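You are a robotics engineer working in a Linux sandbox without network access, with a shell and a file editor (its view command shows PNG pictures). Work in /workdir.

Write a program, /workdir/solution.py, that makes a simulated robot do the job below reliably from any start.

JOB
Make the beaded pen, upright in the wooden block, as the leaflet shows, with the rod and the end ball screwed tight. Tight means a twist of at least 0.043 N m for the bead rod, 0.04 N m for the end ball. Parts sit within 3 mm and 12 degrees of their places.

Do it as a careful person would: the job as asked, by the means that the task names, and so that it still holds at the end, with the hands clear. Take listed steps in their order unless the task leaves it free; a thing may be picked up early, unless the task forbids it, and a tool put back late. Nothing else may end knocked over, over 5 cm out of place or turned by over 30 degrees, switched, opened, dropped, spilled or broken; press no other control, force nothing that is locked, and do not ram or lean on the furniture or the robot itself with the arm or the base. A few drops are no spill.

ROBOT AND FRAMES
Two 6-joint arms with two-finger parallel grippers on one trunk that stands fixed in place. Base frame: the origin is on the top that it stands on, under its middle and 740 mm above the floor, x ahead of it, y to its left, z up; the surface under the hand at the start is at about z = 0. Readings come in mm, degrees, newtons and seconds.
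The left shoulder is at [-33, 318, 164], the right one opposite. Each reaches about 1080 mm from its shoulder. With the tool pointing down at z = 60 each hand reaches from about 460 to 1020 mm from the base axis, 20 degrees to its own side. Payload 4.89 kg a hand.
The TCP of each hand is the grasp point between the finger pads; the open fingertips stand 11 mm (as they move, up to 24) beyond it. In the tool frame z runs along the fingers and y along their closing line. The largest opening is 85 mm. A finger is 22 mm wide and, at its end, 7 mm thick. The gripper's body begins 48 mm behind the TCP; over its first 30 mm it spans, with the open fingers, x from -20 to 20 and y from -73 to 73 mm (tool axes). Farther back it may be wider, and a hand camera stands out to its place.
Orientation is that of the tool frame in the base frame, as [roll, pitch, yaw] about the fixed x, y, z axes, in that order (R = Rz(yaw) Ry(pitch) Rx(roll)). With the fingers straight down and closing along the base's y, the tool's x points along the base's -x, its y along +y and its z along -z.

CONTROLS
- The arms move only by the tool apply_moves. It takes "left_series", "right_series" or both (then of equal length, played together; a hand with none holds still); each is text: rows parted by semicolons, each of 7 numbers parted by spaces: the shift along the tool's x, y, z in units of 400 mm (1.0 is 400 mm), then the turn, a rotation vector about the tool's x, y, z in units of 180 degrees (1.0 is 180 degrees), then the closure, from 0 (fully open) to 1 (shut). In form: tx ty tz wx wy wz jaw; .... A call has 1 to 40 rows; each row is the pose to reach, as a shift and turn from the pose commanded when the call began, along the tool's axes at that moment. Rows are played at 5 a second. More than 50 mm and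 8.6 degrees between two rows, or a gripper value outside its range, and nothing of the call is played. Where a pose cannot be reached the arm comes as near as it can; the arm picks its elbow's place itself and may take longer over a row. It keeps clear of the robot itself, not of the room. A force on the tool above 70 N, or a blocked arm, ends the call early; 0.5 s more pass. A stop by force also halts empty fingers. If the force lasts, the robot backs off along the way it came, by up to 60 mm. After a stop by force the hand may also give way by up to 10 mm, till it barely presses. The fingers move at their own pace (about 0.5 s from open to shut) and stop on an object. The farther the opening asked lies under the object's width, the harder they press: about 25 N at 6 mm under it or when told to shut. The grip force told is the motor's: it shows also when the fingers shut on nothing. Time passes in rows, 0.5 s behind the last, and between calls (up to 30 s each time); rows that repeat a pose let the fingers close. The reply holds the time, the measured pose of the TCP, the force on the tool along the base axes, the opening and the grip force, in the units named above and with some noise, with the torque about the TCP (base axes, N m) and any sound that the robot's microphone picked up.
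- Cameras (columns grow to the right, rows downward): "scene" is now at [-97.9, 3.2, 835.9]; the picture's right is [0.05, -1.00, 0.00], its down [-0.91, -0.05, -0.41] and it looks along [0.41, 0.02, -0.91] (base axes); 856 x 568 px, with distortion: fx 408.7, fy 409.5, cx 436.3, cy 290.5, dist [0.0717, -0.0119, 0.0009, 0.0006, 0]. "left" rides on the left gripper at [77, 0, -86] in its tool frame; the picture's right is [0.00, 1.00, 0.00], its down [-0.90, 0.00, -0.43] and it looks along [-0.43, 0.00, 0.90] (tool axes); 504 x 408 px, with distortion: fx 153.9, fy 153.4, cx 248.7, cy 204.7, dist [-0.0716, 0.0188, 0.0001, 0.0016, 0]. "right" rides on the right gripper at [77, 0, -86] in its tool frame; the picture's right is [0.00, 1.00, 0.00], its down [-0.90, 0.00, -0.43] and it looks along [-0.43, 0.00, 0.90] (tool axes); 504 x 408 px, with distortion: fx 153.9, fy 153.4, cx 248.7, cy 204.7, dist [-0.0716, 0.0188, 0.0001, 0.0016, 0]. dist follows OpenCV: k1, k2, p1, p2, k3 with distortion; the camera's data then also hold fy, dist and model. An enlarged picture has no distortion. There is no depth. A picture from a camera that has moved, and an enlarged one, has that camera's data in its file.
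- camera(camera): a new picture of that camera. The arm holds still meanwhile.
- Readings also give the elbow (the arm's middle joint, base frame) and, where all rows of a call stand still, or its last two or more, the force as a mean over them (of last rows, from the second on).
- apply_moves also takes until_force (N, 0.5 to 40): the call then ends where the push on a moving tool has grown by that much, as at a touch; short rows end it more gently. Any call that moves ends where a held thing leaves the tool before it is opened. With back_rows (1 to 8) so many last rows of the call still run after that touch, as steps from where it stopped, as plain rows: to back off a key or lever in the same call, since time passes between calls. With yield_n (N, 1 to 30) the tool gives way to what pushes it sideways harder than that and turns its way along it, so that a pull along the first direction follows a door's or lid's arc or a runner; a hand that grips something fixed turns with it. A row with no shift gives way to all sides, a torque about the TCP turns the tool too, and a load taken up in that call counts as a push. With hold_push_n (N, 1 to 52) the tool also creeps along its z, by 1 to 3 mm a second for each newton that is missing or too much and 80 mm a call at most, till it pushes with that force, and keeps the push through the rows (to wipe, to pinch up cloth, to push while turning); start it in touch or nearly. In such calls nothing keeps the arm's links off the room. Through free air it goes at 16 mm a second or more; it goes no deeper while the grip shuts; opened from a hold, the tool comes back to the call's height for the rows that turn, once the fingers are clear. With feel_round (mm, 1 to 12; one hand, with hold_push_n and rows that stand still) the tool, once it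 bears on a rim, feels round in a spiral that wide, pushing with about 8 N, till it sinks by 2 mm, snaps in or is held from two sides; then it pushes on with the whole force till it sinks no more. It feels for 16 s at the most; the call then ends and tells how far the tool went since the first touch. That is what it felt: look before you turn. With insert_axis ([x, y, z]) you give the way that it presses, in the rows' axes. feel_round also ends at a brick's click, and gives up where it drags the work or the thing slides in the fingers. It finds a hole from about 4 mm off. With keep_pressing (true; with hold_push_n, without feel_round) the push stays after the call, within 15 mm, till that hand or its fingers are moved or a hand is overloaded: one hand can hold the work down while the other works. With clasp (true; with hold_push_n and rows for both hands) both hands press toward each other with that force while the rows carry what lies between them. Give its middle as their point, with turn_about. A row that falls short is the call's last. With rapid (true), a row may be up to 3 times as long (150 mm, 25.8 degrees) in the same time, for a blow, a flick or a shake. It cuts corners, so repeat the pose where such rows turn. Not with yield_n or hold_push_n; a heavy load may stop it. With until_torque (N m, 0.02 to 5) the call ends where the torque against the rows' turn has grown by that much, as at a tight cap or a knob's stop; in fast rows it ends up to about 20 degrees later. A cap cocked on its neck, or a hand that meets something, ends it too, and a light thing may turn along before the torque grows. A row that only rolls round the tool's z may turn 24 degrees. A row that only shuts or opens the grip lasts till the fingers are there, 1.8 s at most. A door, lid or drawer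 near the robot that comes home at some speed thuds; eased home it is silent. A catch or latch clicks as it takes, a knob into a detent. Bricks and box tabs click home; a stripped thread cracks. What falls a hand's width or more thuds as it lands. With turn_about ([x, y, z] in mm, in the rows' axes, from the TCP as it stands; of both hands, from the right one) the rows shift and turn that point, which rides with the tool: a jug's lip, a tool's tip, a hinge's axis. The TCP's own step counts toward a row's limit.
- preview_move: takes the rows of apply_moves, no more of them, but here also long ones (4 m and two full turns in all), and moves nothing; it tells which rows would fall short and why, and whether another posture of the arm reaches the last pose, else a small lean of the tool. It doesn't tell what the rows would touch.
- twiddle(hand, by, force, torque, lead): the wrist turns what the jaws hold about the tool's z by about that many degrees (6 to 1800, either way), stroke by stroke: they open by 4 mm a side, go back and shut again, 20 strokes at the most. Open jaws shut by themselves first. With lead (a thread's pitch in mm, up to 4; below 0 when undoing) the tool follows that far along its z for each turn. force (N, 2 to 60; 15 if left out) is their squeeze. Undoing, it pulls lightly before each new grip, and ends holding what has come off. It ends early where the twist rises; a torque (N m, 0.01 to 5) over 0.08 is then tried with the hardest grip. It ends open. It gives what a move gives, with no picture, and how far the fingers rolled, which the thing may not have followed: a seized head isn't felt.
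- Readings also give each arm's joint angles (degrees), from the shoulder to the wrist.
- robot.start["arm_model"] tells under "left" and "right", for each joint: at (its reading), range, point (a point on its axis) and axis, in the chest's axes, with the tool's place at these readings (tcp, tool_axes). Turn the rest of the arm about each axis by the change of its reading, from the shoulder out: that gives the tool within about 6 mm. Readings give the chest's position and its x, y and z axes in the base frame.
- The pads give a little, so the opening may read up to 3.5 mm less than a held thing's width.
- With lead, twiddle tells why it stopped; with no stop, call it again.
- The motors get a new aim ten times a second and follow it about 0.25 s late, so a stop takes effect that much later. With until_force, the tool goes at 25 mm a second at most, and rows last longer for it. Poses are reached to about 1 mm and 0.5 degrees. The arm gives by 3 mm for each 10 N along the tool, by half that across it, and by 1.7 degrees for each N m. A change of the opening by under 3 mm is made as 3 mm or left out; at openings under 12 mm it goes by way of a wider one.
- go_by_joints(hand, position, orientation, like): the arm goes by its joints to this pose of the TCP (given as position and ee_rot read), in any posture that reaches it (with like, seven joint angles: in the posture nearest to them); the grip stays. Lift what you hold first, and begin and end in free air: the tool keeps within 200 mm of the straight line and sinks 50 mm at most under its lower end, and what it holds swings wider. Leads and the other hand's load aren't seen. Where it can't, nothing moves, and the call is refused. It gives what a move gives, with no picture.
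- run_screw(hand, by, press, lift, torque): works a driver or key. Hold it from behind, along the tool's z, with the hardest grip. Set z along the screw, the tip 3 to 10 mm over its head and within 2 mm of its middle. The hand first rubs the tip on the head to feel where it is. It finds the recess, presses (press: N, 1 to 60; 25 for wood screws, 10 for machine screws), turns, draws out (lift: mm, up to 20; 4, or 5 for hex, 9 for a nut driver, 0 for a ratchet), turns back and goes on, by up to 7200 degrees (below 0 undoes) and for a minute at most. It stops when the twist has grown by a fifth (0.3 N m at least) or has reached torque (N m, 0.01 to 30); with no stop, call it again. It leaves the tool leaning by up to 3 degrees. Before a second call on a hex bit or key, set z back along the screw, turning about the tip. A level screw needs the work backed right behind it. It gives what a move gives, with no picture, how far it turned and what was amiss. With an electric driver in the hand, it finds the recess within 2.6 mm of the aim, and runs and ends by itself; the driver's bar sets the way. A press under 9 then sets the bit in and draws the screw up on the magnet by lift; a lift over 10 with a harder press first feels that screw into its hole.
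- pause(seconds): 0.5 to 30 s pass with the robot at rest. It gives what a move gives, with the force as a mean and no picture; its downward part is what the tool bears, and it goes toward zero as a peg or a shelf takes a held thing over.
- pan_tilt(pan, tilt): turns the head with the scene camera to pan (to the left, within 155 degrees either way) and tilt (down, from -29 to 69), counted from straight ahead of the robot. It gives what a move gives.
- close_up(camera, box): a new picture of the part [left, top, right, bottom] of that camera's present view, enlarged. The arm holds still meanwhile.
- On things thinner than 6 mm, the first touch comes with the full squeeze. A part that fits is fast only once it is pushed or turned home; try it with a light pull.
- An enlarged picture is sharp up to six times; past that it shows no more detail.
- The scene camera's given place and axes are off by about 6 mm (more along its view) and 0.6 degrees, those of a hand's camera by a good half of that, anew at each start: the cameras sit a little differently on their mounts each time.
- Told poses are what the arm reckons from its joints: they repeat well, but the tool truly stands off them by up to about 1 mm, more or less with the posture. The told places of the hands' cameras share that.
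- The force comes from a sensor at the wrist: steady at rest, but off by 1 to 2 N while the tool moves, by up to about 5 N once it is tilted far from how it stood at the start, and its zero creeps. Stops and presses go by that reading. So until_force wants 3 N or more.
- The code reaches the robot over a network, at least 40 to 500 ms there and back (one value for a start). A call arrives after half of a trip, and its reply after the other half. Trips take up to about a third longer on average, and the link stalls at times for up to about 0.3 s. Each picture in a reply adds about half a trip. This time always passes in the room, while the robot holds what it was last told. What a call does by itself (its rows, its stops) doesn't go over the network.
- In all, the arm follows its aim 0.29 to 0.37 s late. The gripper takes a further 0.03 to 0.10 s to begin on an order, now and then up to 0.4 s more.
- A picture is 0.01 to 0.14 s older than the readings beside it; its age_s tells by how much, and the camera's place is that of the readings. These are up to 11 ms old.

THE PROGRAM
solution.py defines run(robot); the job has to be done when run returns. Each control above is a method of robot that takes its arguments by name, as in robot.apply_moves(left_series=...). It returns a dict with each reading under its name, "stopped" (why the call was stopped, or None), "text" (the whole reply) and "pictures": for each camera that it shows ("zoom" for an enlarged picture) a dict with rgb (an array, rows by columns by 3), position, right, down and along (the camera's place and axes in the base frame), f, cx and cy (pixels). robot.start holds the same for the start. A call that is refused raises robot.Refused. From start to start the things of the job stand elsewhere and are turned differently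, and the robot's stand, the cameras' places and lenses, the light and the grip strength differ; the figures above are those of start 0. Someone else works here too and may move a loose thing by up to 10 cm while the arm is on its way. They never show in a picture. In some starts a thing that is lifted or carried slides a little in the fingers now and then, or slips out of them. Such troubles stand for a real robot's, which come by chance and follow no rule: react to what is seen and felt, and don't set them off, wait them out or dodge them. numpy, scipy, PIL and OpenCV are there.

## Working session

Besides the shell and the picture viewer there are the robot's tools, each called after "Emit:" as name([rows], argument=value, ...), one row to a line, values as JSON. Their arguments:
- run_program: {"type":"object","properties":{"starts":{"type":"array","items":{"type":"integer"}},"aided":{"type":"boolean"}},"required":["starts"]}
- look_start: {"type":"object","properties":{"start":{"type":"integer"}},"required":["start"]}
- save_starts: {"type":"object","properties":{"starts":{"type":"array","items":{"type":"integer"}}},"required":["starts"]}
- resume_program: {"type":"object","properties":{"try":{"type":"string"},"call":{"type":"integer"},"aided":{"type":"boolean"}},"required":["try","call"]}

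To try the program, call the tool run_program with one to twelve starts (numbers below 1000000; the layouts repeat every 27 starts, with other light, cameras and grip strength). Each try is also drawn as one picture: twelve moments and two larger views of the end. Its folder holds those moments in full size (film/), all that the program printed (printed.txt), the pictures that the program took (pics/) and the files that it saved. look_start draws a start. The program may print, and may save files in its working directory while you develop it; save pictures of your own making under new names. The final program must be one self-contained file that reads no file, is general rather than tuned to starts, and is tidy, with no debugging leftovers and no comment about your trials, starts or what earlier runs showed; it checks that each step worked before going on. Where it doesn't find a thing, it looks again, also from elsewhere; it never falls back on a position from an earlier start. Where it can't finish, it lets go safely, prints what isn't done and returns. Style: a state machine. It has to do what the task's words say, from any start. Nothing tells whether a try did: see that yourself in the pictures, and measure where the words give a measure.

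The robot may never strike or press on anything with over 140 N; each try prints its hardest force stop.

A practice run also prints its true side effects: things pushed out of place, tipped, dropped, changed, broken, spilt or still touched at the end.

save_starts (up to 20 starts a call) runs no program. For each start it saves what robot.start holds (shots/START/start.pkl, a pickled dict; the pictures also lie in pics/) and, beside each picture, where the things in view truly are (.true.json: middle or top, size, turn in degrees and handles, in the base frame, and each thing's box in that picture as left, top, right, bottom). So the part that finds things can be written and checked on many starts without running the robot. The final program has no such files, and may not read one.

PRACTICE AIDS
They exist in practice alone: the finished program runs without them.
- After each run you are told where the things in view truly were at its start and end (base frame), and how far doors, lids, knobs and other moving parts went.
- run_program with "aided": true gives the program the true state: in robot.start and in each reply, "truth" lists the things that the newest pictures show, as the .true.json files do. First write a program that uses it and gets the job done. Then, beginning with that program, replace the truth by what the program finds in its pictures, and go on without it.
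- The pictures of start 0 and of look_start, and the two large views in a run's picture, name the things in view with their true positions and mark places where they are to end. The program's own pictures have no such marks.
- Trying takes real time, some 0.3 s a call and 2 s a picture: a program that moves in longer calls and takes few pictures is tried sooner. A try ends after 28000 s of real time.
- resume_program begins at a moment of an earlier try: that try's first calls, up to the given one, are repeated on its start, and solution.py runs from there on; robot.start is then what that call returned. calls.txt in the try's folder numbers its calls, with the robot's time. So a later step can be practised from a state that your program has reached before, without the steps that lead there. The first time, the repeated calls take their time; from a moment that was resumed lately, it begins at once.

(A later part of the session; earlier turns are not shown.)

```bash
cd /workdir; cat src/e_job.py
```

```text
# --------------------------------------------------------------------------- the job

TRAVEL = 235.0
LOOKOUTS = [(290, 100, 380), (320, 180, 330), (330, 0, 400), (280, -80, 380)]
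# The left hand's way to its parking place, as x, y, z and yaw. It keeps the elbow in, off a wall beside the robot.
PARKING = [(300, 0, 300, 160), (300, 40, 520, 160), (220, 110, 660, 140), (90, 140, 690, 125)]
HOLD_HEIGHT, HOLD_LEAN, HOLD_REACH = 61.5, 73.0, 16.0
# One picture does not tell a slide along the fingers from a shift across them, so later tries aim to either side.
NUDGES = (0, 0, 1.3, -1.3, 2.6, -2.6)
TIGHT = 0.07
MOST_TROUBLES = 5


class Job:
    """The state machine. Each state is a method that returns the next state."""

    def __init__(self, robot):
        self.robot, self.readings = robot, dict(robot.start)
        self.left, self.right = (Hand(robot, name, self.readings) for name in SIDE)
        self.hand, self.again = self.left, self.start
        self.step = 0
        self.layout, self.stock, self.surveys = {}, [], 0
        self.pen, self.source, self.leaflet_foot = np.zeros(3), None, None
        self.load, self.holding_barrel = None, False

    @property
    def part(self):
        return LEAFLET[min(self.step, len(LEAFLET) - 1)]

    @property
    def carrier(self):
        return self.left if self.part in BEADS else self.right

    @property
    def stack(self):
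        """The height on the rod up to which the beads reach so far."""
        return CAP_TOP + sum(part.height for part in LEAFLET[:self.step] if part in BEADS)

    # ---- getting about

    def other(self, hand):
        return self.left if hand is self.right else self.right

    def follow(self, hand, way):
        side = SIDE[hand.name]
        for x, y, z, yaw in way:
            hand.go([x, side * y, z], 180 + side * (yaw - 180), 0)

    def park(self, hand):
        """Raise an arm over its own base, out of the other's way."""
        if not hand.parked:
            self.rise(hand)
            self.follow(hand, PARKING[1:] if hand.aim[2] > 320 else PARKING)
            hand.parked = True

    def use(self, hand):
        """Make a hand the working one."""
        if not self.holding_barrel:
            self.park(self.other(hand))
        if hand.parked:
            hand.parked = False
            self.follow(hand, PARKING[-2:0:-1])
        self.hand = hand
        return hand

    def rise(self, hand):
        if hand.lean > 50:
            hand.go(at_height(hand.aim, 280))
            hand.go(at_height(hand.aim, 340), lean=0)
        elif hand.aim[2] < TRAVEL - 2:
            hand.go(at_height(hand.aim, TRAVEL))

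    def travel(self, place, yaw, lean=0.0):
        """Go up and across, to stand above a place at the travelling height."""
        self.rise(self.hand)
        self.hand.go(at_height(place, max(TRAVEL, place[2])), yaw, lean, rest=2)

    def lower(self, place, yaw=None, lean=None):
        """Go down through what should be free air, stopping at any touch."""
        self.hand.go(place, yaw, lean, step=5, until_force=5, rest=2)

    def obstacles(self, hand, pen=True):
        """Balls that a hand keeps clear of, with their margins. The two tools may work close together."""
        other = self.other(hand).posture()
        found = [np.vstack([MAST, other.root, other.limb, other.wrist]) + [0, 0, 0, 12], other.tool - [0, 0, 0, 10]]
        found += [capsule([self.leaflet_foot[0], y, 0], [self.leaflet_foot[0] + 134, y, 265], 12)
                  for y in self.leaflet_foot[1] + np.arange(-240, 241, 30)]
        if pen:
            found.append(capsule(at_height(self.pen, BLOCK_TOP), at_height(self.pen, ROD_TOP + 8), 12))
        return np.vstack(found)

    def choose_grip(self, point, reach, leans, swing=0.0, pen=True):
        """A yaw and lean with which the working hand has room to hold a point, and to swing clockwise round it."""
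        hand, options = self.hand, []
        obstacles, neutral = self.obstacles(hand, pen), hand.posture(point).neutral_yaw
        for rank, lean in enumerate(leans):
            for yaw in neutral + np.arange(swing - 150, 151, 10):
                poses = [(point - reach * attitude(y, lean)[:, 2], y, lean)
                         for y in np.linspace(yaw, yaw - swing, 3 if swing else 1)]
                poses.insert(0, (poses[0][0] + 60 * UP, yaw, lean))
                room = min(hand.posture(*pose).room(obstacles) for pose in poses)
                options.append((min(room, 30) - 0.03 * abs(yaw - swing / 2 - neutral) - 5 * rank, poses))
        for merit, poses in sorted(options, key=lambda option: -option[0])[:25]:
            place, yaw, lean = poses[0]
            above = at_height(place, max(TRAVEL, place[2]))
            halfway = ((hand.aim + above) / 2, (hand.yaw + yaw) / 2, lean)
            if merit > -20 and hand.can_reach([halfway, (above, yaw, lean), *poses]):
                log('grip', yaw, lean, merit)
                return yaw, lean
        raise Trouble(f"the {hand.name} hand finds no room at {np.round(point)}")

    # ---- looking

    def look_round(self, wanted):
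        """Find the block and the boards from above, from one lookout after another till `wanted` shows."""
        hand = self.hand
        for _ in LOOKOUTS:
            self.rise(hand)
            x, beyond, z = LOOKOUTS[self.surveys % len(LOOKOUTS)]
            hand.go([x, self.pen[1] - SIDE[hand.name] * beyond, z], 180, 0, rest=2)
            view = hand.look()
            table = view.plan(MAP_CORNER, MAP_SHAPE, 0, MAP_PITCH)
            hand.white = np.median(table[table.min(axis=2) > 0], axis=0)
            self.layout = survey(view)
            log('layout', self.layout)
            if "block" in self.layout and wanted in self.layout:
                if apart(self.pen, self.layout["block"][0]) > 6:
                    self.pen = self.layout["block"][0]
                if self.leaflet_foot is None:
                    # The leaflet stands behind the block, and the arms keep out of that space.
                    self.leaflet_foot = self.pen + [185, 60, 0]
                return
            self.surveys += 1
        raise Trouble(f"the {wanted} cannot be seen")

    def sight(self, shape, guess, radius, what, least=0.4):
        """Find a shape near a guess in an enlarged picture. Gives the point and the view."""
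        view = self.hand.zoom(guess)
        point, match = view.find(shape, guess, radius)
        log('sight', what, point, point - guess, match, view)
        if match < least:
            raise Trouble(f"the {what} is not where it should be")
        return point, view

    def pinpoint(self, shape, z, what, turn, rise=0.0, least=0.4):
        """Place a shape on the pen from two sides; between the pictures the hand turns round the pen."""
        hand, guess = self.hand, at_height(self.pen, z)
        views = [hand.zoom(guess)]
        hand.go(yaw=hand.yaw + turn, about=guess, rest=2)
        views.append(hand.zoom(guess))
        point, match = find_in_all(views, shape, guess, 9, rise)
        log('pinpoint', what, point, point - guess, match, views)
        if match < least:
            raise Trouble(f"the {what} is not where it should be")
        return point

    def look_down(self, shape, z, what, rise=0.0):
        """Place a shape on the pen with the empty hand, which ends above it."""
        yaw, _ = self.choose_grip(at_height(self.pen, TRAVEL), 0, (0,), swing=90, pen=False)
        self.travel(self.pen, yaw)
        return self.pinpoint(shape, z, what, -90, rise)

    def calibrate_camera(self, hand):
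        """Learn how the camera sits on a hand by looking at the block's hole from all round."""
        self.use(hand)
        hand.camera_shift, hand.camera_turn = np.zeros(3), np.eye(3)
        self.look_round("block")
        spot, sightings = at_height(self.pen, BLOCK_TOP), []
        neutral = hand.posture(spot + 50 * UP).neutral_yaw
        self.travel(spot, neutral)

        def misses(x):
            hand.camera_shift, hand.camera_turn = x[:3], Rotation.from_rotvec(x[3:6], degrees=True).as_matrix()
            found = []
            for view, pixel in sightings:
                view.correct(hand.camera_shift, hand.camera_turn)
                found += list((view.pixels(at_height(x[6:], BLOCK_TOP)) - pixel) * view.grain(spot))
            return np.concatenate([found, x[:3] / 30, x[3:6] / 3.5])

        for turn, height, back in ((0, 200, 0), (-90, 130, 0), (-90, 85, 0), (0, 85, 60), (0, 85, 0),
                                   (90, 85, 0), (90, 160, 60)):
            hand.go(at_height(spot, height) - back * heading(neutral + turn), neutral + turn, rest=2)
            point, view = self.sight(hole, spot, 14 if len(sightings) < 2 else 5, "block's hole")
            sightings.append((view, view.pixels(point)))
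            fit = least_squares(misses, [0, 0, 0, 0, 0, 0, *spot[:2]])
            worst, spot = np.abs(misses(fit.x)[:-6]).max(), at_height(fit.x[6:], BLOCK_TOP)
        log('calibration', hand.name, fit.x, worst)
        if worst > 0.6:
            raise Trouble("the views of the block's hole do not agree")
        self.pen, hand.calibrated = spot, True

    def take_stock(self):
        """Tell which bead stands on each peg of the bead board."""
        hand, board = self.hand, self.layout["beads"]
        self.travel(board[0] + [25, 50, 0], hand.posture(at_height(board[0], TRAVEL)).neutral_yaw + 60)
        self.stock = []
        for seat in BEAD_SEATS:
            view = hand.zoom(on_board(board, seat, PINK.mark))
            kinds = [(*recognise(view, hand.white, bead, on_board(board, seat, bead.mark), 10), bead)
                     for bead in dict.fromkeys(BEADS)]
            point, match, bead = max(kinds, key=lambda kind: kind[1])
            log('stock', seat, bead.name, match, point, view)
            if match > 0.45:
                self.stock.append((match, bead, point))

    # ---- handling

    def grip(self, part):
        opening = self.hand.set_fingers(0)
        log('gripped', opening, self.hand.reading('gripper_force'), self.hand.reading('contact_force'))
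        if abs(opening - part.width) > 2:
            raise Trouble(f"the fingers shut to {opening:.1f} mm on the {part.name}")

    def let_go(self):
        self.hand.set_fingers(self.part.width + 8)
        self.load = None

    def hand_place(self, point, yaw):
        """Where the hand stands when the load is upright with its lead at a point."""
        return point - attitude(yaw, self.load.lean) @ self.load.lead

    def mate(self, shape, mouth, what, hover, near, entered, lowest, search=False):
        """Lower the load onto a shape at the height `mouth` on the pen, and give that shape's place.

        The other heights are those of the load's lead: it is aimed at `hover`, creeps from `near`,
        has found its way in at `entered`, and goes on till it touches, or to `lowest`.
        """
        hand, load = self.hand, self.load
        for nudge in NUDGES:
            first, _ = self.choose_grip(at_height(self.pen, lowest), load.lead[2], (load.lean,), swing=80, pen=False)
            aside = 10 * heading(first) if load.part.ends else 0
            place = self.hand_place(at_height(self.pen, hover) - aside, first)
            self.travel(place, first, load.lean)
            self.lower(place)
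            target = self.pinpoint(shape, mouth, what, -80)
            load.gauge(hand)
            yaw, _ = self.choose_grip(at_height(target, lowest), load.lead[2], (load.lean,), pen=False) \
                if abs(load.lean - hand.lean) > 6 else (hand.yaw, None)
            over = self.hand_place(at_height(target, 0) + nudge * heading(yaw), yaw)
            hand.go(over + hover * UP, yaw, load.lean, rest=2)
            touched = hand.feel(over + near * UP, step=5) or hand.feel(over + entered * UP, 3, step=0.7)
            log('mate', nudge, touched, hand.place - over, hand.reading('contact_force'))
            if touched and search and hand.place[2] < over[2] + near:
                hand.press(6, 2)
                log('pressed', hand.place - over, hand.reading('contact_force'))
            if hand.place[2] < over[2] + entered + 0.7:
                far = entered - lowest > 8
                touched = hand.feel(at_height(hand.aim, over[2] + lowest), 6 if far else 3, step=3 if far else 0.5)
                log('home', touched, hand.place - over, lowest, hand.reading('contact_force'))
                return target
            hand.go(over + hover * UP, step=10)
        raise Trouble(f"it does not go onto the {what}")

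    def hold_barrel(self):
        """The barrel turns freely in the block, so the left hand holds it from the side."""
        if self.holding_barrel:
            return
        hand = self.use(self.left)
        obstacles, axis = self.obstacles(hand, pen=False), at_height(self.pen, HOLD_HEIGHT)

        def room(yaw):
            along = attitude(yaw, HOLD_LEAN)[:, 2]
            return min(hand.posture(axis - (HOLD_REACH + back) * along + rise * UP, yaw, HOLD_LEAN).room(obstacles)
                       for back, rise in ((0, 0), (40, 0), (40, 160)))
        yaw = max(range(205, 281, 5), key=lambda yaw: min(room(yaw), 60) - 0.2 * abs(yaw - 240))
        log('hold', yaw, [round(room(y)) for y in range(205, 281, 5)])
        ready = axis - (HOLD_REACH + 40) * attitude(yaw, HOLD_LEAN)[:, 2]
        hand.go(at_height(ready, 340), yaw, 0, opening=36)
        hand.go(at_height(ready, 280), yaw, HOLD_LEAN)
        hand.go(at_height(ready, 200))
        self.lower(ready)
        foot, view = self.sight(barrel_foot, at_height(self.pen, BLOCK_TOP), 5, "barrel", 0.4)
        # This slanting view tells the barrel's place across the fingers better than its distance.
        across = view.tool_axes[:, 1]
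        self.lower(hand.aim + axis + across * (across @ (foot - axis)) - view.from_tool([0, 0, HOLD_REACH]))
        self.holding_barrel = True
        self.grip(BARREL)
        hand.zoom(axis + 20 * UP)  # dev

    def release_barrel(self):
        if self.holding_barrel:
            self.park(self.right)
            hand = self.hand = self.left
            hand.set_fingers(30)
            hand.go(hand.aim - 40 * hand.aim_axes[:, 2], step=15)
            self.holding_barrel = False
            self.rise(hand)

    def wrench(self, part, axis, last, weigh):
        """Grip, turn clockwise to the yaw `last` or till it resists, and let go. Gives the twist that it bore."""
        hand = self.hand
        self.grip(part)
        if not hand.slide(yaw=last, about=axis, until_torque=TIGHT):
            hand.go(yaw=max(last, hand.yaw - 12), about=axis, turn_step=3)
            weigh = True
        loaded = hand.twist(axis) if weigh else 0.0
        hand.set_fingers(part.width + 11)
        twist = loaded - hand.twist(axis) if weigh else 0.0
        log('wrench', hand.yaw, twist, hand.reading('contact_force'), truth(self, 'ball', 'rod', 'barrel'))
        return twist

    def next_part(self):
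        print(f"{self.part.name}: in place")
        self.step += 1
        return self.locate if self.step < len(LEAFLET) else self.inspect

    # ---- the states

    def start(self):
        for hand in (self.left, self.right):
            hand.go(at_height(hand.aim, max(hand.aim[2], 400)), opening=30)
        self.follow(self.right, [(330, 330, 620, 170), *PARKING[2:]])
        self.right.parked = True
        return self.calibrate

    def calibrate(self):
        self.again = self.calibrate
        for hand in (self.left, self.right):
            if not hand.calibrated:
                self.calibrate_camera(hand)
        return self.locate

    def locate(self):
        """Find where the next part stands."""
        part, self.again = self.part, self.locate
        self.use(self.carrier)
        if part in BEADS:
            if not any(bead is part for _, bead, _ in self.stock):
                self.look_round("beads")
                self.take_stock()
            choices = [entry for entry in self.stock if entry[1] is part]
            if not choices:
                raise Trouble("there is none on the board")
            best = max(choices, key=lambda entry: entry[0])
            self.stock = [entry for entry in self.stock if entry is not best]
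            self.source = best[2]
        else:
            self.look_round("parts")
            self.source = on_board(self.layout["parts"], part.seat, part.mark)
        return self.pick

    def pick(self):
        part, hand, point = self.part, self.hand, self.source
        yaw, lean = self.choose_grip(point, part.reach, (0, -10, -20) if part in BEADS else (0,))
        along = attitude(yaw, lean)[:, 2]
        hand.jaw = 1 - 30 / FULL_OPENING
        self.travel(point - 42 * along, yaw, lean)
        for radius, reach in ((10, 42), (3, part.reach + abs(lean) / 10)):
            view = hand.zoom(point)
            found, match = recognise(view, hand.white, part, point, radius)
            log('pick', part.name, found, found - point, match, view)
            if match < 0.38:
                raise Trouble("it is not where it should be")
            point = self.source = found
            self.lower(point - reach * along)
        self.grip(part)
        self.load = Load(part, hand.aim_axes.T @ (point - hand.aim) * [1, 0, 1], hand.aim_axes[2])
        self.again = {BARREL: self.seat_barrel, CARTRIDGE: self.seat_cartridge, ROD: self.set_rod,
                      BALL: self.set_ball}.get(part, self.thread_bead)
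        hand.go(hand.aim + 40 * UP, step=8)
        return self.again

    def seat_barrel(self):
        home = BARREL_TOP - BARREL.ends.length
        self.pen = self.mate(hole, BLOCK_TOP, "block's hole", 77, 51, 42, home + 1, search=True)
        return self.leave

    def seat_cartridge(self):
        clear = BARREL_TOP + 2 + FINGERTIP + abs(self.load.lean) / 5 - self.load.lead[2]
        self.mate(barrel_top, BARREL_TOP, "barrel", 101, 92, 77, clear)
        return self.leave

    def set_rod(self):
        self.mate(barrel_top, BARREL_TOP, "barrel", 124, 105, 100.3, CAP_TOP - 1)
        return self.leave

    def thread_bead(self):
        hand, load = self.hand, self.load
        on_tip = ROD_TOP + self.part.height / 2
        lowest = max(ROD_TOP - 43, self.stack + 2 + FINGERTIP + abs(load.lean) / 5) - load.point[2]
        tip = self.mate(rod_tip(ROD_TOP - self.stack), ROD_TOP, "rod's tip", on_tip + 17, on_tip + 3, on_tip - 4.5, lowest)
        self.sight(rod_tip(20), at_height(hand.place + hand.axes @ load.point, ROD_TOP), 3, "rod's tip", 0)
        return self.leave

    def set_ball(self):
        self.hold_barrel()
        hand = self.use(self.right)
        self.mate(rod_tip(7), ROD_TOP, "rod's tip", 196, 181, 175.2, BALL_CENTRE - 2)
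        # A first part of a turn starts the thread, so that the ball stays when the fingers open.
        hand.slide(yaw=hand.yaw - 60, about=hand.aim + hand.aim_axes @ self.load.point, until_torque=TIGHT)
        return self.leave

    def leave(self):
        """Let go of the part and draw back, to look at it."""
        self.let_go()
        self.again = self.check
        return self.check

    def check(self):
        """See that the part is on the pen."""
        part, hand = self.part, self.use(self.carrier)
        shape, z = {BARREL: (barrel_top, BARREL_TOP), CARTRIDGE: (cartridge_top(9), CARTRIDGE_TOP),
                    ROD: (ROD.shape, ROD_TOP + THREAD_LENGTH), BALL: (ball, BALL_CENTRE + 1.5)
                    }.get(part, (part.shape, self.stack + part.height / 2))
        height = 42 + (ROD_TOP if part in BEADS else z)
        if hand.aim[2] < height:
            hand.go(at_height(hand.aim, height), step=20)
        else:
            self.travel(self.pen, self.choose_grip(at_height(self.pen, height), 0, (0,), pen=False)[0])
        hand.go(at_height(self.pen, height), lean=0, opening=30, rest=2)
        view = hand.zoom(at_height(self.pen, z))
        point, match = recognise(view, hand.white, part._replace(shape=shape), at_height(self.pen, z), 6)
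        log('check', part.name, point, point - at_height(self.pen, z), match, view, truth(self, part.name, 'block'))
        if match < 0.42:
            log('NOTE check failed')
        if part is BARREL:
            self.pen = point
        return self.screw_rod if part is ROD else self.screw_ball if part is BALL else self.next_part()

    def screw_rod(self):
        """Spin the rod down by its tip."""
        self.again = self.screw_rod
        self.hold_barrel()
        hand = self.use(self.right)
        tip = self.look_down(ROD.shape, ROD_TOP + 1, "rod's tip", rise=2)
        first = hand.posture(tip).neutral_yaw + 120
        place = at_height(tip, ROD_TOP - 6)
        self.lower(place, first)
        for stroke in range(5):
            hand.go(place - 0.5 * stroke * UP, first)
            self.grip(ROD)
            hand.go(hand.aim - 0.6 * UP, first - 240)
            hand.set_fingers(16)
        log(truth(self, 'rod', 'barrel'))
        return self.tighten_rod

    def tighten_rod(self):
        """The thin rod slips in the fingers, so its cap takes the last of the turn, from a slant."""
        hand = self.hand
        axis = at_height(self.look_down(rod_cap, CAP_TOP, "rod's cap", rise=1), CAP_TOP - 4)
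        first, lean = self.choose_grip(axis, 18, (-25, 25), swing=36, pen=False)
        place = axis - 18 * attitude(first, lean)[:, 2]
        hand.jaw = 1 - 24 / FULL_OPENING
        self.travel(place, first, lean)
        self.lower(place)
        for _ in range(6):
            if self.wrench(BARREL, axis, first - 36, weigh=True) > TIGHT:
                break
            hand.go(yaw=first, about=axis)
        else:
            log('NOTE not tight')
        hand.go(at_height(hand.aim, TRAVEL), step=15)
        self.release_barrel()
        return self.next_part()

    def screw_ball(self):
        self.again = self.screw_ball
        self.hold_barrel()
        hand = self.use(self.right)
        centre = self.look_down(ball, BALL_CENTRE + 1, "ball", rise=2)
        first = hand.posture(centre).neutral_yaw + 120
        self.lower(at_height(centre, BALL_CENTRE + 1.5 + BALL.reach), first)
        for _ in range(8):
            if self.wrench(BALL, centre, first - 240, weigh=False) > TIGHT:
                break
            hand.go(hand.aim - 0.4 * UP, first)
        else:
            raise Trouble("it does not come tight")
        self.rise(hand)
        self.release_barrel()
        return self.next_part()

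    def inspect(self):
        """See that the finished pen stands upright; it can lean a little in its hole."""
        self.again = self.inspect
        hand = self.use(self.right)
        hand.set_fingers(30)
        centre = self.look_down(ball, BALL_CENTRE, "ball", rise=2)
        foot = self.pinpoint(barrel_foot, BLOCK_TOP, "barrel", 90)
        log('inspect', centre, foot, apart(centre, foot), truth(self, 'ball', 'block'))
        if apart(centre, foot) > 2:
            self.lower(at_height(centre, BALL_CENTRE + BALL.reach))
            self.grip(BALL)
            hand.go(at_height(foot, hand.aim[2]), step=1, rest=2)
            hand.set_fingers(30)
            raise Trouble("the pen leaned, and has been set straight")
        print("The pen is finished.")
        return None

    def recover(self):
        """After a trouble: take stock of the hands, look round afresh, and go back to the step."""
        hand = self.carrier
        if self.load and hand.set_fingers(0) < self.part.width - 2:
            log('LOST', self.part.name, truth(self, self.part.name))
            self.load, self.again = None, self.locate
        if not self.load:
            hand.set_fingers(max(30, hand.opening))
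        self.release_barrel()
        self.use(hand)
        self.stock = []
        self.look_round("block")
        log(truth(self, self.part.name))
        return self.again

    def give_up(self):
        """Set down what is held where it came from, and clear the hands."""
        self.release_barrel()
        hand = self.use(self.carrier)
        if self.load:
            yaw, lean = self.choose_grip(self.source, self.load.point[2], (self.load.lean,))
            place = self.source - attitude(yaw, lean) @ self.load.point
            self.travel(place, yaw, lean)
            hand.feel(place, step=4)
            self.let_go()
        self.rise(hand)
        return None


def run(robot):
    job = Job(robot)
    state, troubles = job.start, Counter()
    while state:
        log('==', state.__name__, job.readings["time"])
        try:
            state = state()
        except (Trouble, robot.Refused) as trouble:
            print(f"{job.part.name}: {trouble}")
            log('TROUBLE', trouble)
            troubles[job.step] += 1
            state = (job.recover if troubles[job.step] < MOST_TROUBLES
                     else job.give_up if troubles[job.step] < MOST_TROUBLES + 2 else None)
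    if job.step < len(LEAFLET):
        print("Not done:", ", ".join(part.name for part in LEAFLET[job.step:]))
```

```bash
cd /workdir; cat dev/build.py dev/rec.py dev/ev.sh dev/sv.py dev/lv.py; python3 dev/build.py; wc -l solution.py
```

```text
# build.py [extra.py ...] -> dev solution.py
import sys,glob
src=''.join(open(f).read() for f in sorted(glob.glob('/workdir/src/*.py')))
open('/workdir/solution.py','w').write(src+''.join('\n'+open(f).read() for f in sys.argv[1:])+'\n'+open('/workdir/dev/rec.py').read())
# ---- dev recorder
import pickle, sys as _sys
np.set_printoptions(precision=2,suppress=True,linewidth=200)
_INHAND=[]; _SEEN={}; _REC=[]; _TAG=['']; _LOG=open('log.txt','w'); _JOB=[]; _CALLS=[0]
_V0=View.__init__
def _vinit(self,picture,hand):
    _V0(self,picture,hand)
    names=[]; f=_sys._getframe(2)
    while f and len(names)<4: names.append(f.f_code.co_name); f=f.f_back
    pic=dict(picture); pic['rgb']=cv2.imencode('.png',picture['rgb'])[1]
    self.idx=len(_REC); j=_JOB[0] if _JOB else None
    _REC.append(dict(pic=pic,hand=hand.name,place=hand.place,axes=hand.axes,shift=hand.camera_shift,turn=hand.camera_turn,white=hand.white,w=hand.opening,tag=_TAG[0],who=names,step=j and j.step,held=j and j.load and j.load.point,axis=j and j.load and j.load.axis,pen=j and j.pen,time=hand.readings.get('time'),finds=[]))
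View.__init__=_vinit
View.__repr__=lambda s:'#%d'%s.idx
_F0=View.find
def _find(self,shape,guess,radius,sideways=None):
    r=_F0(self,shape,guess,radius,sideways); _REC[self.idx]['finds'].append((np.array(guess),radius,r[0],r[1],shape(r[0],self.eye))); return r
View.find=_find
def _fmt(a):
    if isinstance(a,(float,np.floating)): return '%.3g'%a if abs(a)<1 else '%.1f'%a
    return str(a)
def log(*a): _LOG.write('[%d] '%_CALLS[0]+' '.join(_fmt(x) for x in a)+'\n'); _LOG.flush()
def truth(job,*keys):
    job=_JOB[0]
    return [(t['name'][:8],t['centre'],t['yaw'],t['tilt']) for t in job.readings.get('truth') or [] if any(k in t['name'] for k in keys)]
_J0=Job.__init__
def _jinit(self,robot): _JOB.append(self); _J0(self,robot)
Job.__init__=_jinit
class _Spy:
    def __init__(s,r):
        for t in r.start.get('truth') or []: _SEEN.setdefault(t['name'],[]).append(np.array(t['centre']))
        s._r=r; s.start=dict(r.start); s.Refused=r.Refused
        if 'RESUME' in globals(): s.start['pictures']={h:dict(l,rgb=np.zeros((408,504,3))) for h,l in LENS.items()}
    def __getattr__(s,n):
        f=getattr(s._r,n)
        def g(**k):
            _CALLS[0]+=1; r=f(**k)
            for t in r.get('truth') or []:
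                key=t['name']; c=np.array(t['centre']); L=_SEEN.setdefault(key,[])
                if key!='mica tub' and len(L) and min(np.linalg.norm(c[:2]-o[:2]) for o in L)>8 and c[2]<60 and not(_JOB[0].step and np.linalg.norm(c[:2]-_JOB[0].pen[:2])<8 and 'block' not in key) and min(np.linalg.norm(c[:2]-np.array(r.get(h+'_position',[9e3]*3))[:2]) for h in('left','right'))>25: log('  MOVED',key,L[-1],c,t['yaw'],t['tilt']); L.append(c)
                elif not len(L): L.append(c)
            j=_JOB[0]
            if j.load is None: _INHAND.clear()
            elif r.get('truth') and j.carrier.name+'_position' in r:
                c=[t for t in r['truth'] if j.part.name in t['name']]; P=np.array(r[j.carrier.name+'_position'])
                if c:
                    t=min(c,key=lambda t:np.linalg.norm(t['centre']-P)); A=Rotation.from_euler('xyz',r[j.carrier.name+'_ee_rot'],degrees=True).as_matrix()
                    q=np.array([*(A.T@(t['centre']-P)),t['tilt']])
                    if np.linalg.norm(q[:3])<80:
                        if not _INHAND: _INHAND.append(q)
                        elif (np.abs(q-_INHAND[-1])/[1,1,1,1.6]).max()>1.9 and r[j.carrier.name+'_opening']<j.part.width+3: log('  SLID',j.part.name,_INHAND[-1],q,'at',P); _INHAND.append(q)
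            if r.get('stopped'): log('  STOP',n,r['stopped'][:90],r[_JOB[0].hand.name+'_position'],r[_JOB[0].hand.name+'_contact_force'])
            if n=='apply_moves':
                if 'as far as' in r['text']: log('  SHORT',r['text'][r['text'].index('as far as'):][:160].split('\n')[0])
                for l in r['text'].split('\n'):
                    if 'sound' in l or 'heard' in l or 'microphone' in l: log('  SOUND',l[:160])
            return r
        return g
_run=run
def run(robot):
    try: _run(_Spy(robot))
    finally: pickle.dump(_REC,open('views.pkl','wb'))
# ev.sh N [tail]: events of the runs numbered N
for d in /workdir/runs/$1_*; do echo "## $(basename $d) $(tail -1 $d/calls.txt)"; grep 'STOP\|MOVED\|SHORT\|SOUND\|SLID\|LOST\|TROUBLE\|NOTE' $d/log.txt | sed 's/apply_moves stopped in//;s/the force on the tool changed by as much as was asked; the/touch/' | grep -v "touch\|it sank\|torque grew" | cut -c1-200; [ -n "$2" ] && tail -$2 $d/log.txt | cut -c1-230; done; true
# sv.py run idx... : montage of recorded views with fitted outlines
exec(open('/workdir/dev/lv.py').read())
run=sys.argv[1]; R=pickle.load(open(f'/workdir/runs/{run}/views.pkl','rb'))
idx=[]; opts=[a for a in sys.argv[2:] if a[0].isalpha()]
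for a in sys.argv[2:]:
    if a[0].isalpha(): continue
    if ':' in a: x,y=a.split(':'); idx+=list(range(int(x),min(int(y or 9999),len(R))))
    else: idx.append(int(a)%len(R))
ims=[]
for i in idx:
    v=mk(R[i]); im=img(v)
    if 'crop' in opts:
        ims.append(cv2.resize(im[104:304,152:352],(400,400),interpolation=cv2.INTER_CUBIC))
        if 'raw' not in opts:
            for f in R[i]['finds']: draw(ims[-1],v,f[4],k=2,o=(304,208))
        continue
    if 'raw' not in opts:
        for f in R[i]['finds']: draw(im,v,f[4])
    ims.append(im)
n=len(ims); cols=min(n,3 if n in(5,6,9) else 4 if n<=12 else 5)
sz=(400,400) if 'crop' in opts else (504,408) if cols<=3 else (420,340)
if cols==5: sz=(sz[0]*4//5,sz[1]*4//5)
mont(ims,cols,'/workdir/tmp/a.png',sz,['%d %s'%(i,[w for w in R[i]['who'] if w not in('sight','g','run')][0]) for i in idx])
# load recorded views
import sys,pickle,types,numpy as np,cv2,glob
_src=''.join(open(f).read() for f in sorted(glob.glob('/workdir/src/*.py')))
exec(compile(_src,'src','exec'),globals())
def mk(r,corr=True):
    pic=dict(r['pic']); pic['rgb']=cv2.imdecode(pic['rgb'],1)
    h=types.SimpleNamespace(place=r['place'],axes=r['axes'],camera_shift=r['shift'] if corr else np.zeros(3),camera_turn=r['turn'] if corr else np.eye(3),name=r['hand'],opening=r['w'])
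    v=View(pic,h); v.r=r; v.tag=r['tag']; v.hand=r['hand']; return v
def load(run): return [mk(r) for r in pickle.load(open(f'/workdir/runs/{run}/views.pkl','rb'))]
def img(v): return np.ascontiguousarray(v.rgb.astype(np.uint8)[...,::-1])
def draw(im,v,curves,col=(0,255,0),r=1,k=1,o=(0,0)):
    for w,c in curves:
        for p in v.pixels(c): cv2.circle(im,(int(round(((p[0]+.5)*k-.5-o[0])*16)),int(round(((p[1]+.5)*k-.5-o[1])*16))),r*12,col if w>0 else (0,0,255),-1,cv2.LINE_AA,4)
def mont(ims,cols,out,size=(420,340),labels=None):
    o=[]
    for k,i in enumerate(ims):
        i=cv2.resize(i,size,interpolation=cv2.INTER_AREA if i.shape[1]>size[0] else cv2.INTER_CUBIC)
        if labels: cv2.putText(i,str(labels[k]),(4,14),0,.45,(0,255,255),1)
        o.append(i)
    while len(o)%cols:o.append(np.zeros_like(o[0]))
    cv2.imwrite(out,np.vstack([np.hstack(o[i:i+cols]) for i in range(0,len(o),cols)]))
np.set_printoptions(precision=2,suppress=True,linewidth=160)

def crop(v,p,outl=(),half=80,k=2.5,dy=0):
    c=v.pixels(p).astype(int)+[0,dy]; im=np.pad(img(v),((600,600),(600,600),(0,0)))[c[1]+600-half:c[1]+600+half,c[0]+600-half:c[0]+600+half]
    im=cv2.resize(im,None,fx=k,fy=k,interpolation=cv2.INTER_CUBIC); draw(im,v,outl,k=k,o=(c-half)*k); return im
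1254 solution.py
```

Emit:
run_program(starts=[9,16,5,0,2,13], aided=true)

```text
start 9: the program ran to its end; ended at 641 s after 335 calls; force stops 0; side effects: none; picture: runs/032_start9/film.png
truly, at the start (base frame, mm): wooden pen block middle [166.0, -103.0, 23.0], turned -75.0 degrees; short pen barrel middle [267.0, 143.0, 54.0], turned -94.0 degrees; brass ink cartridge middle [263.0, 74.0, 57.0], turned -94.0 degrees; pink bead middle [238.0, -233.0, 31.0], turned -79.0 degrees; gold spacer middle [311.0, -325.0, 28.0], turned -79.0 degrees; white bead middle [193.0, -294.0, 32.0], turned -79.0 degrees; big teal bead middle [247.0, -284.0, 34.0], turned -79.0 degrees; yellow bead middle [292.0, -223.0, 32.0], turned -79.0 degrees; gold spacer middle [184.0, -243.0, 28.0], turned -79.0 degrees; pink bead middle [257.0, -335.0, 31.0], turned -79.0 degrees; bead rod middle [182.0, 149.0, 66.0], turned -94.0 degrees; end ball middle [177.0, 80.0, 32.0], turned -94.0 degrees; beaded pen leaflet middle [475.0, -112.0, 133.0], turned -92.0 degrees; mica tub middle [565.0, -720.0, 35.0], turned -75.0 degrees; pen parts board middle [225.0, 111.0, 24.0], turned -94.0 degrees; black bead middle [301.0, -274.0, 31.0], turned -79.0 degrees
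truly, at the end (base frame, mm): wooden pen block middle [165.0, -103.0, 23.0], turned -76.0 degrees; short pen barrel middle [165.0, -103.0, 46.0], turned -145.0 degrees; brass ink cartridge middle [165.0, -103.0, 51.0], turned -145.0 degrees; white bead middle [193.0, -294.0, 32.0], turned -79.0 degrees; big teal bead middle [247.0, -284.0, 34.0], turned -79.0 degrees; yellow bead middle [292.0, -223.0, 32.0], turned -79.0 degrees; bead rod middle [13.0, -147.0, 4.0], turned -79.0 degrees; end ball middle [177.0, 80.0, 32.0], turned -94.0 degrees
barrel: in place
cartridge: in place
bead rod: the rod's tip is not where it should be
bead rod: the rod's tip is not where it should be
bead rod: the rod's tip is not where it should be
bead rod: the rod's tip is not where it should be
bead rod: the rod's tip is not where it should be
Not done: bead rod, pink bead, gold spacer, white bead, teal bead, yellow bead, gold spacer, pink bead, end ball

start 16: the program ran to its end; ended at 1056 s after 565 calls; force stops 0; side effects: none; picture: runs/032_start16/film.png
truly, at the start (base frame, mm): wooden pen block middle [128.0, -57.0, 23.0], turned -110.0 degrees; short pen barrel middle [229.0, 191.0, 54.0], turned -108.0 degrees; brass ink cartridge middle [209.0, 125.0, 57.0], turned -108.0 degrees; pink bead middle [209.0, -200.0, 31.0], turned -101.0 degrees; gold spacer middle [243.0, -312.0, 28.0], turned -101.0 degrees; white bead middle [145.0, -240.0, 32.0], turned -101.0 degrees; big teal bead middle [199.0, -251.0, 34.0], turned -101.0 degrees; yellow bead middle [263.0, -210.0, 32.0], turned -101.0 degrees; gold spacer middle [155.0, -189.0, 28.0], turned -101.0 degrees; pink bead middle [189.0, -302.0, 31.0], turned -101.0 degrees; bead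 rod middle [148.0, 217.0, 66.0], turned -108.0 degrees; end ball middle [127.0, 151.0, 32.0], turned -108.0 degrees; beaded pen leaflet middle [441.0, 1.0, 133.0], turned -83.0 degrees; mica tub middle [515.0, -670.0, 35.0], turned -74.0 degrees; black bead middle [253.0, -261.0, 31.0], turned -101.0 degrees; pen parts board middle [181.0, 170.0, 24.0], turned -108.0 degrees
truly, at the end (base frame, mm): wooden pen block middle [128.0, -58.0, 23.0], turned -110.0 degrees; short pen barrel middle [129.0, -57.0, 46.0], turned -71.0 degrees; pink bead middle [129.0, -58.0, 100.0], turned -172.0 degrees; gold spacer middle [128.0, -57.0, 153.0], turned -166.0 degrees; white bead middle [129.0, -57.0, 116.0], turned -156.0 degrees; big teal bead middle [128.0, -57.0, 130.0], turned -158.0 degrees; yellow bead middle [129.0, -57.0, 144.0], turned 163.0 degrees; gold spacer middle [129.0, -58.0, 108.0], turned -166.0 degrees; pink bead middle [128.0, -57.0, 160.0], turned -166.0 degrees; bead rod middle [128.0, -57.0, 124.0], turned -157.0 degrees; end ball middle [128.0, -57.0, 173.0], turned 142.0 degrees; bead board middle [198.0, -251.0, 16.0], turned -101.0 degrees; red bead middle [134.0, -291.0, 32.0], turned -101.0 degrees; black bead middle [252.0, -261.0, 31.0], turned -101.0 degrees; pen parts board middle [183.0, 169.0, 24.0], turned -107.0 degrees; beaded pen leaflet middle [441.0, 1.0, 133.0], turned -83.0 degrees
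barrel: in place
cartridge: it slipped out of the right hand
cartridge: in place
bead rod: in place
pink bead: in place
gold spacer: in place
white bead: in place
teal bead: in place
yellow bead: in place
gold spacer: in place
pink bead: in place
end ball: in place
The pen is finished.

start 5: the program ran to its end; ended at 747 s after 372 calls; force stops 0; side effects: none; picture: runs/032_start5/film.png
truly, at the start (base frame, mm): wooden pen block middle [252.0, -99.0, 23.0], turned -115.0 degrees; short pen barrel middle [314.0, 132.0, 54.0], turned -103.0 degrees; brass ink cartridge middle [300.0, 64.0, 57.0], turned -103.0 degrees; pink bead middle [334.0, -220.0, 31.0], turned -97.0 degrees; gold spacer middle [376.0, -329.0, 28.0], turned -97.0 degrees; white bead middle [273.0, -265.0, 32.0], turned -97.0 degrees; big teal bead middle [328.0, -271.0, 34.0], turned -97.0 degrees; yellow bead middle [389.0, -226.0, 32.0], turned -97.0 degrees; gold spacer middle [279.0, -213.0, 28.0], turned -97.0 degrees; pink bead middle [322.0, -323.0, 31.0], turned -97.0 degrees; bead rod middle [231.0, 151.0, 66.0], turned -103.0 degrees; end ball middle [216.0, 82.0, 32.0], turned -103.0 degrees; beaded pen leaflet middle [552.0, -93.0, 133.0], turned -91.0 degrees; pen parts board middle [267.0, 107.0, 24.0], turned -103.0 degrees; mica tub middle [615.0, -720.0, 35.0], turned -74.0 degrees; black bead middle [383.0, -278.0, 31.0], turned -97.0 degrees
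truly, at the end (base frame, mm): wooden pen block middle [251.0, -99.0, 23.0], turned -115.0 degrees; short pen barrel middle [251.0, -99.0, 46.0], turned -162.0 degrees; pink bead middle [250.0, -102.0, 173.0], turned -134.0 degrees; gold spacer middle [377.0, -329.0, 28.0], turned -97.0 degrees; white bead middle [273.0, -265.0, 32.0], turned -97.0 degrees; big teal bead middle [328.0, -271.0, 34.0], turned -97.0 degrees; yellow bead middle [389.0, -226.0, 32.0], turned -97.0 degrees; gold spacer middle [279.0, -213.0, 28.0], turned -97.0 degrees; pink bead middle [322.0, -323.0, 31.0], turned -103.0 degrees; bead rod middle [251.0, -99.0, 124.0], turned -179.0 degrees; red bead middle [267.0, -316.0, 32.0], turned -97.0 degrees; black bead middle [383.0, -278.0, 31.0], turned -97.0 degrees; bead board middle [328.0, -271.0, 16.0], turned -97.0 degrees; beaded pen leaflet middle [552.0, -93.0, 133.0], turned -91.0 degrees
barrel: in place
cartridge: in place
bead rod: in place
pink bead: the pink bead does not show in the fingers
pink bead: the rod's tip is not where it should be
pink bead: the rod's tip is not where it should be
pink bead: the rod's tip is not where it should be
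pink bead: the rod's tip is not where it should be
Not done: pink bead, gold spacer, white bead, teal bead, yellow bead, gold spacer, pink bead, end ball

start 0: the program ran to its end; ended at 1552 s after 752 calls; force stops 0; side effects: none; picture: runs/032_start0/film.png
truly, at the start (base frame, mm): wooden pen block middle [232.0, -26.0, 23.0], turned -94.0 degrees; short pen barrel middle [322.0, 233.0, 54.0], turned -91.0 degrees; brass ink cartridge middle [322.0, 163.0, 57.0], turned -91.0 degrees; pink bead middle [244.0, -161.0, 31.0], turned -72.0 degrees; gold spacer middle [328.0, -244.0, 28.0], turned -72.0 degrees; white bead middle [208.0, -228.0, 32.0], turned -72.0 degrees; big teal bead middle [260.0, -211.0, 34.0], turned -72.0 degrees; yellow bead middle [297.0, -145.0, 32.0], turned -72.0 degrees; gold spacer middle [192.0, -178.0, 28.0], turned -72.0 degrees; pink bead middle [276.0, -260.0, 31.0], turned -72.0 degrees; bead rod middle [237.0, 234.0, 66.0], turned -91.0 degrees; end ball middle [237.0, 164.0, 32.0], turned -91.0 degrees; beaded pen leaflet middle [557.0, -8.0, 133.0], turned -92.0 degrees; black bead middle [313.0, -194.0, 31.0], turned -72.0 degrees; mica tub middle [615.0, -620.0, 35.0], turned -74.0 degrees; bead board middle [260.0, -211.0, 16.0], turned -72.0 degrees
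truly, at the end (base frame, mm): wooden pen block middle [232.0, -26.0, 23.0], turned -94.0 degrees; short pen barrel middle [232.0, -26.0, 46.0], turned -150.0 degrees; pink bead middle [233.0, -26.0, 100.0], turned -100.0 degrees; gold spacer middle [233.0, -26.0, 153.0], turned -96.0 degrees; white bead middle [233.0, -25.0, 116.0], turned -94.0 degrees; big teal bead middle [233.0, -26.0, 130.0], turned -103.0 degrees; yellow bead middle [233.0, -26.0, 144.0], turned -133.0 degrees; gold spacer middle [233.0, -26.0, 108.0], turned -78.0 degrees; pink bead middle [233.0, -26.0, 160.0], turned -91.0 degrees; bead rod middle [232.0, -26.0, 124.0], turned -136.0 degrees
barrel: in place
cartridge: in place
bead rod: in place
pink bead: in place
gold spacer: in place
white bead: in place
teal bead: in place
yellow bead: in place
gold spacer: in place
pink bead: in place
end ball: the fingers shut to 2.4 mm on the end ball
end ball: the fingers shut to 2.4 mm on the end ball
end ball: the fingers shut to 2.4 mm on the end ball
end ball: the fingers shut to 2.4 mm on the end ball
end ball: the fingers shut to 2.4 mm on the end ball
end ball: it slipped out of the right hand
Not done: end ball

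start 2: the program ran to its end; ended at 870 s after 447 calls; force stops 0; side effects: none; picture: runs/032_start2/film.png
truly, at the start (base frame, mm): wooden pen block middle [171.0, -177.0, 23.0], turned -95.0 degrees; short pen barrel middle [284.0, 81.0, 54.0], turned -65.0 degrees; brass ink cartridge middle [314.0, 18.0, 57.0], turned -65.0 degrees; pink bead middle [229.0, -292.0, 31.0], turned -85.0 degrees; gold spacer middle [294.0, -390.0, 28.0], turned -85.0 degrees; white bead middle [179.0, -349.0, 32.0], turned -85.0 degrees; big teal bead middle [234.0, -344.0, 34.0], turned -85.0 degrees; yellow bead middle [284.0, -287.0, 32.0], turned -85.0 degrees; gold spacer middle [175.0, -297.0, 28.0], turned -85.0 degrees; pink bead middle [239.0, -395.0, 31.0], turned -85.0 degrees; bead rod middle [207.0, 45.0, 66.0], turned -65.0 degrees; end ball middle [236.0, -19.0, 32.0], turned -65.0 degrees; beaded pen leaflet middle [510.0, -111.0, 133.0], turned -87.0 degrees; pen parts board middle [262.0, 32.0, 24.0], turned -65.0 degrees; purple t-shirt middle [51.0, -840.0, 28.0], its own corners (two of the hem, then the upper outer ends) [[33.0, -903.0, 2.0], [120.0, -874.0, 2.0], [147.0, -844.0, 1.0], [-31.0, -884.0, 1.0]], the middle of its top edge [72.0, -740.0, 2.0], 20% lying open; mica tub middle [565.0, -770.0, 35.0], turned -74.0 degrees
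truly, at the end (base frame, mm): wooden pen block middle [171.0, -177.0, 23.0], turned -95.0 degrees; short pen barrel middle [171.0, -177.0, 46.0], turned -124.0 degrees; brass ink cartridge middle [170.0, -177.0, 51.0], turned -124.0 degrees; pink bead middle [229.0, -292.0, 31.0], turned -85.0 degrees; gold spacer middle [294.0, -390.0, 28.0], turned -85.0 degrees; white bead middle [179.0, -349.0, 32.0], turned -85.0 degrees; big teal bead middle [234.0, -344.0, 34.0], turned -85.0 degrees; yellow bead middle [284.0, -287.0, 32.0], turned -85.0 degrees; gold spacer middle [175.0, -297.0, 28.0], turned -85.0 degrees; pink bead middle [239.0, -395.0, 31.0], turned -85.0 degrees; bead rod middle [180.0, -164.0, 94.0], turned -93.0 degrees; end ball middle [236.0, -18.0, 32.0], turned -65.0 degrees
barrel: in place
cartridge: in place
bead rod: it does not go onto the barrel
bead rod: it does not go onto the barrel
bead rod: the rod's tip is not where it should be
bead rod: the rod's tip is not where it should be
bead rod: the rod's tip is not where it should be
Not done: bead rod, pink bead, gold spacer, white bead, teal bead, yellow bead, gold spacer, pink bead, end ball

start 13: the program ran to its end; ended at 1535 s after 876 calls; force stops 0; side effects: none; picture: runs/032_start13/film.png
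truly, at the start (base frame, mm): wooden pen block middle [156.0, -40.0, 23.0], turned -71.0 degrees; short pen barrel middle [225.0, 186.0, 54.0], turned -83.0 degrees; brass ink cartridge middle [235.0, 117.0, 57.0], turned -83.0 degrees; pink bead middle [241.0, -148.0, 31.0], turned -90.0 degrees; gold spacer middle [296.0, -252.0, 28.0], turned -90.0 degrees; white bead middle [186.0, -200.0, 32.0], turned -90.0 degrees; big teal bead middle [241.0, -200.0, 34.0], turned -90.0 degrees; yellow bead middle [296.0, -148.0, 32.0], turned -90.0 degrees; gold spacer middle [186.0, -148.0, 28.0], turned -90.0 degrees; pink bead middle [241.0, -252.0, 31.0], turned -90.0 degrees; bead rod middle [141.0, 175.0, 66.0], turned -83.0 degrees; end ball middle [150.0, 106.0, 32.0], turned -83.0 degrees; beaded pen leaflet middle [457.0, -64.0, 133.0], turned -87.0 degrees; black bead middle [296.0, -200.0, 31.0], turned -90.0 degrees; mica tub middle [515.0, -670.0, 35.0], turned -74.0 degrees; bead board middle [241.0, -200.0, 16.0], turned -90.0 degrees
truly, at the end (base frame, mm): wooden pen block middle [155.0, -40.0, 23.0], turned -72.0 degrees; short pen barrel middle [155.0, -40.0, 46.0], turned -146.0 degrees; pink bead middle [154.0, -41.0, 100.0], turned -101.0 degrees; gold spacer middle [153.0, -42.0, 153.0], turned 146.0 degrees; white bead middle [153.0, -41.0, 116.0], turned -130.0 degrees; big teal bead middle [153.0, -41.0, 130.0], turned -130.0 degrees; yellow bead middle [153.0, -42.0, 144.0], turned 169.0 degrees; gold spacer middle [154.0, -41.0, 108.0], turned -157.0 degrees; pink bead middle [153.0, -42.0, 160.0], turned -38.0 degrees; bead rod middle [154.0, -41.0, 124.0], turned -124.0 degrees; end ball middle [207.0, -104.0, 5.0], turned -148.0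 degrees
barrel: in place
cartridge: in place
bead rod: in place
pink bead: in place
gold spacer: in place
white bead: in place
teal bead: in place
yellow bead: in place
gold spacer: in place
pink bead: in place
end ball: it does not go onto the rod's tip
end ball: it does not go onto the rod's tip
end ball: the fingers shut to 2.4 mm on the end ball
end ball: the fingers shut to 2.4 mm on the end ball
end ball: the fingers shut to 2.4 mm on the end ball
end ball: it slipped out of the right hand
Not done: end ball
```

```bash
cd /workdir; sh dev/ev.sh 032
```

```text
## 032_start0 752 1552.2 s apply_moves
[75]   MOVED short pen barrel [322. 233.  54.] [232. -26.  46.] -141.0 1
[492]   SLID end ball [-0.78  0.34 18.7   3.  ] [-0.73  0.33 18.    7.  ] at [ 220.6 -110.8  660. ]
[566]   MOVED end ball [237. 164.  32.] [297. -35.   9.] 46.0 79
[566]   SOUND heard: thud
[567]   MOVED end ball [297. -35.   9.] [287. -54.   5.] -115.0 146
[569] NOTE check failed
[578] TROUBLE the fingers shut to 2.4 mm on the end ball
[618] TROUBLE the fingers shut to 2.4 mm on the end ball
[658] TROUBLE the fingers shut to 2.4 mm on the end ball
[698] TROUBLE the fingers shut to 2.4 mm on the end ball
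[738] TROUBLE the fingers shut to 2.4 mm on the end ball
[739]   STOP  row 3 (right hand): the held thing left the tool; the commanded pose is now the [228.0, -26.1, 235.4] [0.0, -0.6, -0.2]
[739] TROUBLE it slipped out of the right hand
## 032_start13 876 1534.7 s apply_moves
[74]   MOVED short pen barrel [225. 186.  54.] [156. -40.  46.] -142.0 0
[562] TROUBLE it does not go onto the rod's tip
[608]   SLID end ball [-1.2  -0.15 18.7   6.  ] [-0.75  0.49 18.4  10.  ] at [156.5 -38.7 234.4]
[665] TROUBLE it does not go onto the rod's tip
[770]   MOVED end ball [150. 106.  32.] [ 207. -104.    5.] -148.0 165
[773] NOTE check failed
[782] TROUBLE the fingers shut to 2.4 mm on the end ball
[822] TROUBLE the fingers shut to 2.4 mm on the end ball
[862] TROUBLE the fingers shut to 2.4 mm on the end ball
[863]   STOP  row 3 (right hand): the held thing left the tool; the commanded pose is now the [153.5, -47.2, 234.4] [0.5, -0.8, -1.3]
[863] TROUBLE it slipped out of the right hand
## 032_start16 565 1056.3 s close_up
[75]   MOVED short pen barrel [229. 191.  54.] [128. -57.  46.] -73.0 0
[86]   STOP  row 6 (right hand): the held thing left the tool; the commanded pose is now the [209.5, 125.1, 142.8] [-0.2, 0.5, 0.1]
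[86] TROUBLE it slipped out of the right hand
[87] LOST cartridge [('brass in', [209.0, 123.0, 57.0], -118.0, 2)]
## 032_start2 447 870.0 s apply_moves
[74]   MOVED short pen barrel [284.  81.  54.] [ 171. -177.   46.] -125.0 0
[116]   SLID bead rod [-0.02  0.27 28.3   0.  ] [-0.48  0.07 30.2   0.  ] at [ 175.  -166.5  234.2]
[123]   SLID bead rod [-0.48  0.07 30.2   0.  ] [ 0.21  0.6  31.35  4.  ] at [ 171.2 -176.4  179.3]
[153]   SLID bead rod [ 0.21  0.6  31.35  4.  ] [-0.59  0.45 33.51  4.  ] at [ 174.6 -166.8  179.4]
[185] TROUBLE it does not go onto the barrel
[188]   SLID bead rod [-0.59  0.45 33.51  4.  ] [-0.02  0.06 33.9   0.  ] at [290.1 -76.  379.9]
[191]   SLID bead rod [-0.02  0.06 33.9   0.  ] [-0.42 -0.   32.84  5.  ] at [ 175.2 -167.   234.7]
[260] TROUBLE it does not go onto the barrel
[263]   SLID bead rod [-0.42 -0.   32.84  5.  ] [-0.02  0.06 34.1   0.  ] at [290.1 -76.  380.1]
[266]   SLID bead rod [-0.02  0.06 34.1   0.  ] [-0.63 -0.03 34.76  5.  ] at [ 175.1 -167.3  234.6]
[326]   SLID bead rod [-0.63 -0.03 34.76  5.  ] [-0.04 -0.1  36.79  5.  ] at [ 173.9 -167.6  234.6]
[329]   SLID bead rod [-0.04 -0.1  36.79  5.  ] [ 0.55  0.74 39.45  5.  ] at [ 181.5 -177.6  180.3]
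[362] TROUBLE the rod's tip is not where it should be
[398] TROUBLE the rod's tip is not where it should be
[434] TROUBLE the rod's tip is not where it should be
## 032_start5 372 746.5 s apply_moves
[70]   SLID barrel [ 0.61  1.43 34.9   0.  ] [ 1.14  0.74 32.68  1.  ] at [251.2 -99.8  78.7]
[75]   MOVED short pen barrel [314. 132.  54.] [252. -99.  46.] -153.0 1
[266] NOTE not tight
[303] TROUBLE the pink bead does not show in the fingers
[304] LOST pink bead [('pink bea', [251.0, -100.0, 247.0], -139.0, 2), ('pink bea', [322.0, -323.0, 31.0], -97.0, 0)]
[335] TROUBLE the rod's tip is not where it should be
[345] TROUBLE the rod's tip is not where it should be
[355] TROUBLE the rod's tip is not where it should be
[365] TROUBLE the rod's tip is not where it should be
## 032_start9 335 640.6 s apply_moves
[74]   MOVED short pen barrel [267. 143.  54.] [ 166. -103.   46.] -143.0 0
[153]   MOVED bead rod [182. 149.  66.] [  13. -147.    4.] -79.0 94
[156] NOTE check failed
[178] TROUBLE the rod's tip is not where it should be
[214] TROUBLE the rod's tip is not where it should be
[250] TROUBLE the rod's tip is not where it should be
[286] TROUBLE the rod's tip is not where it should be
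[322] TROUBLE the rod's tip is not where it should be
```

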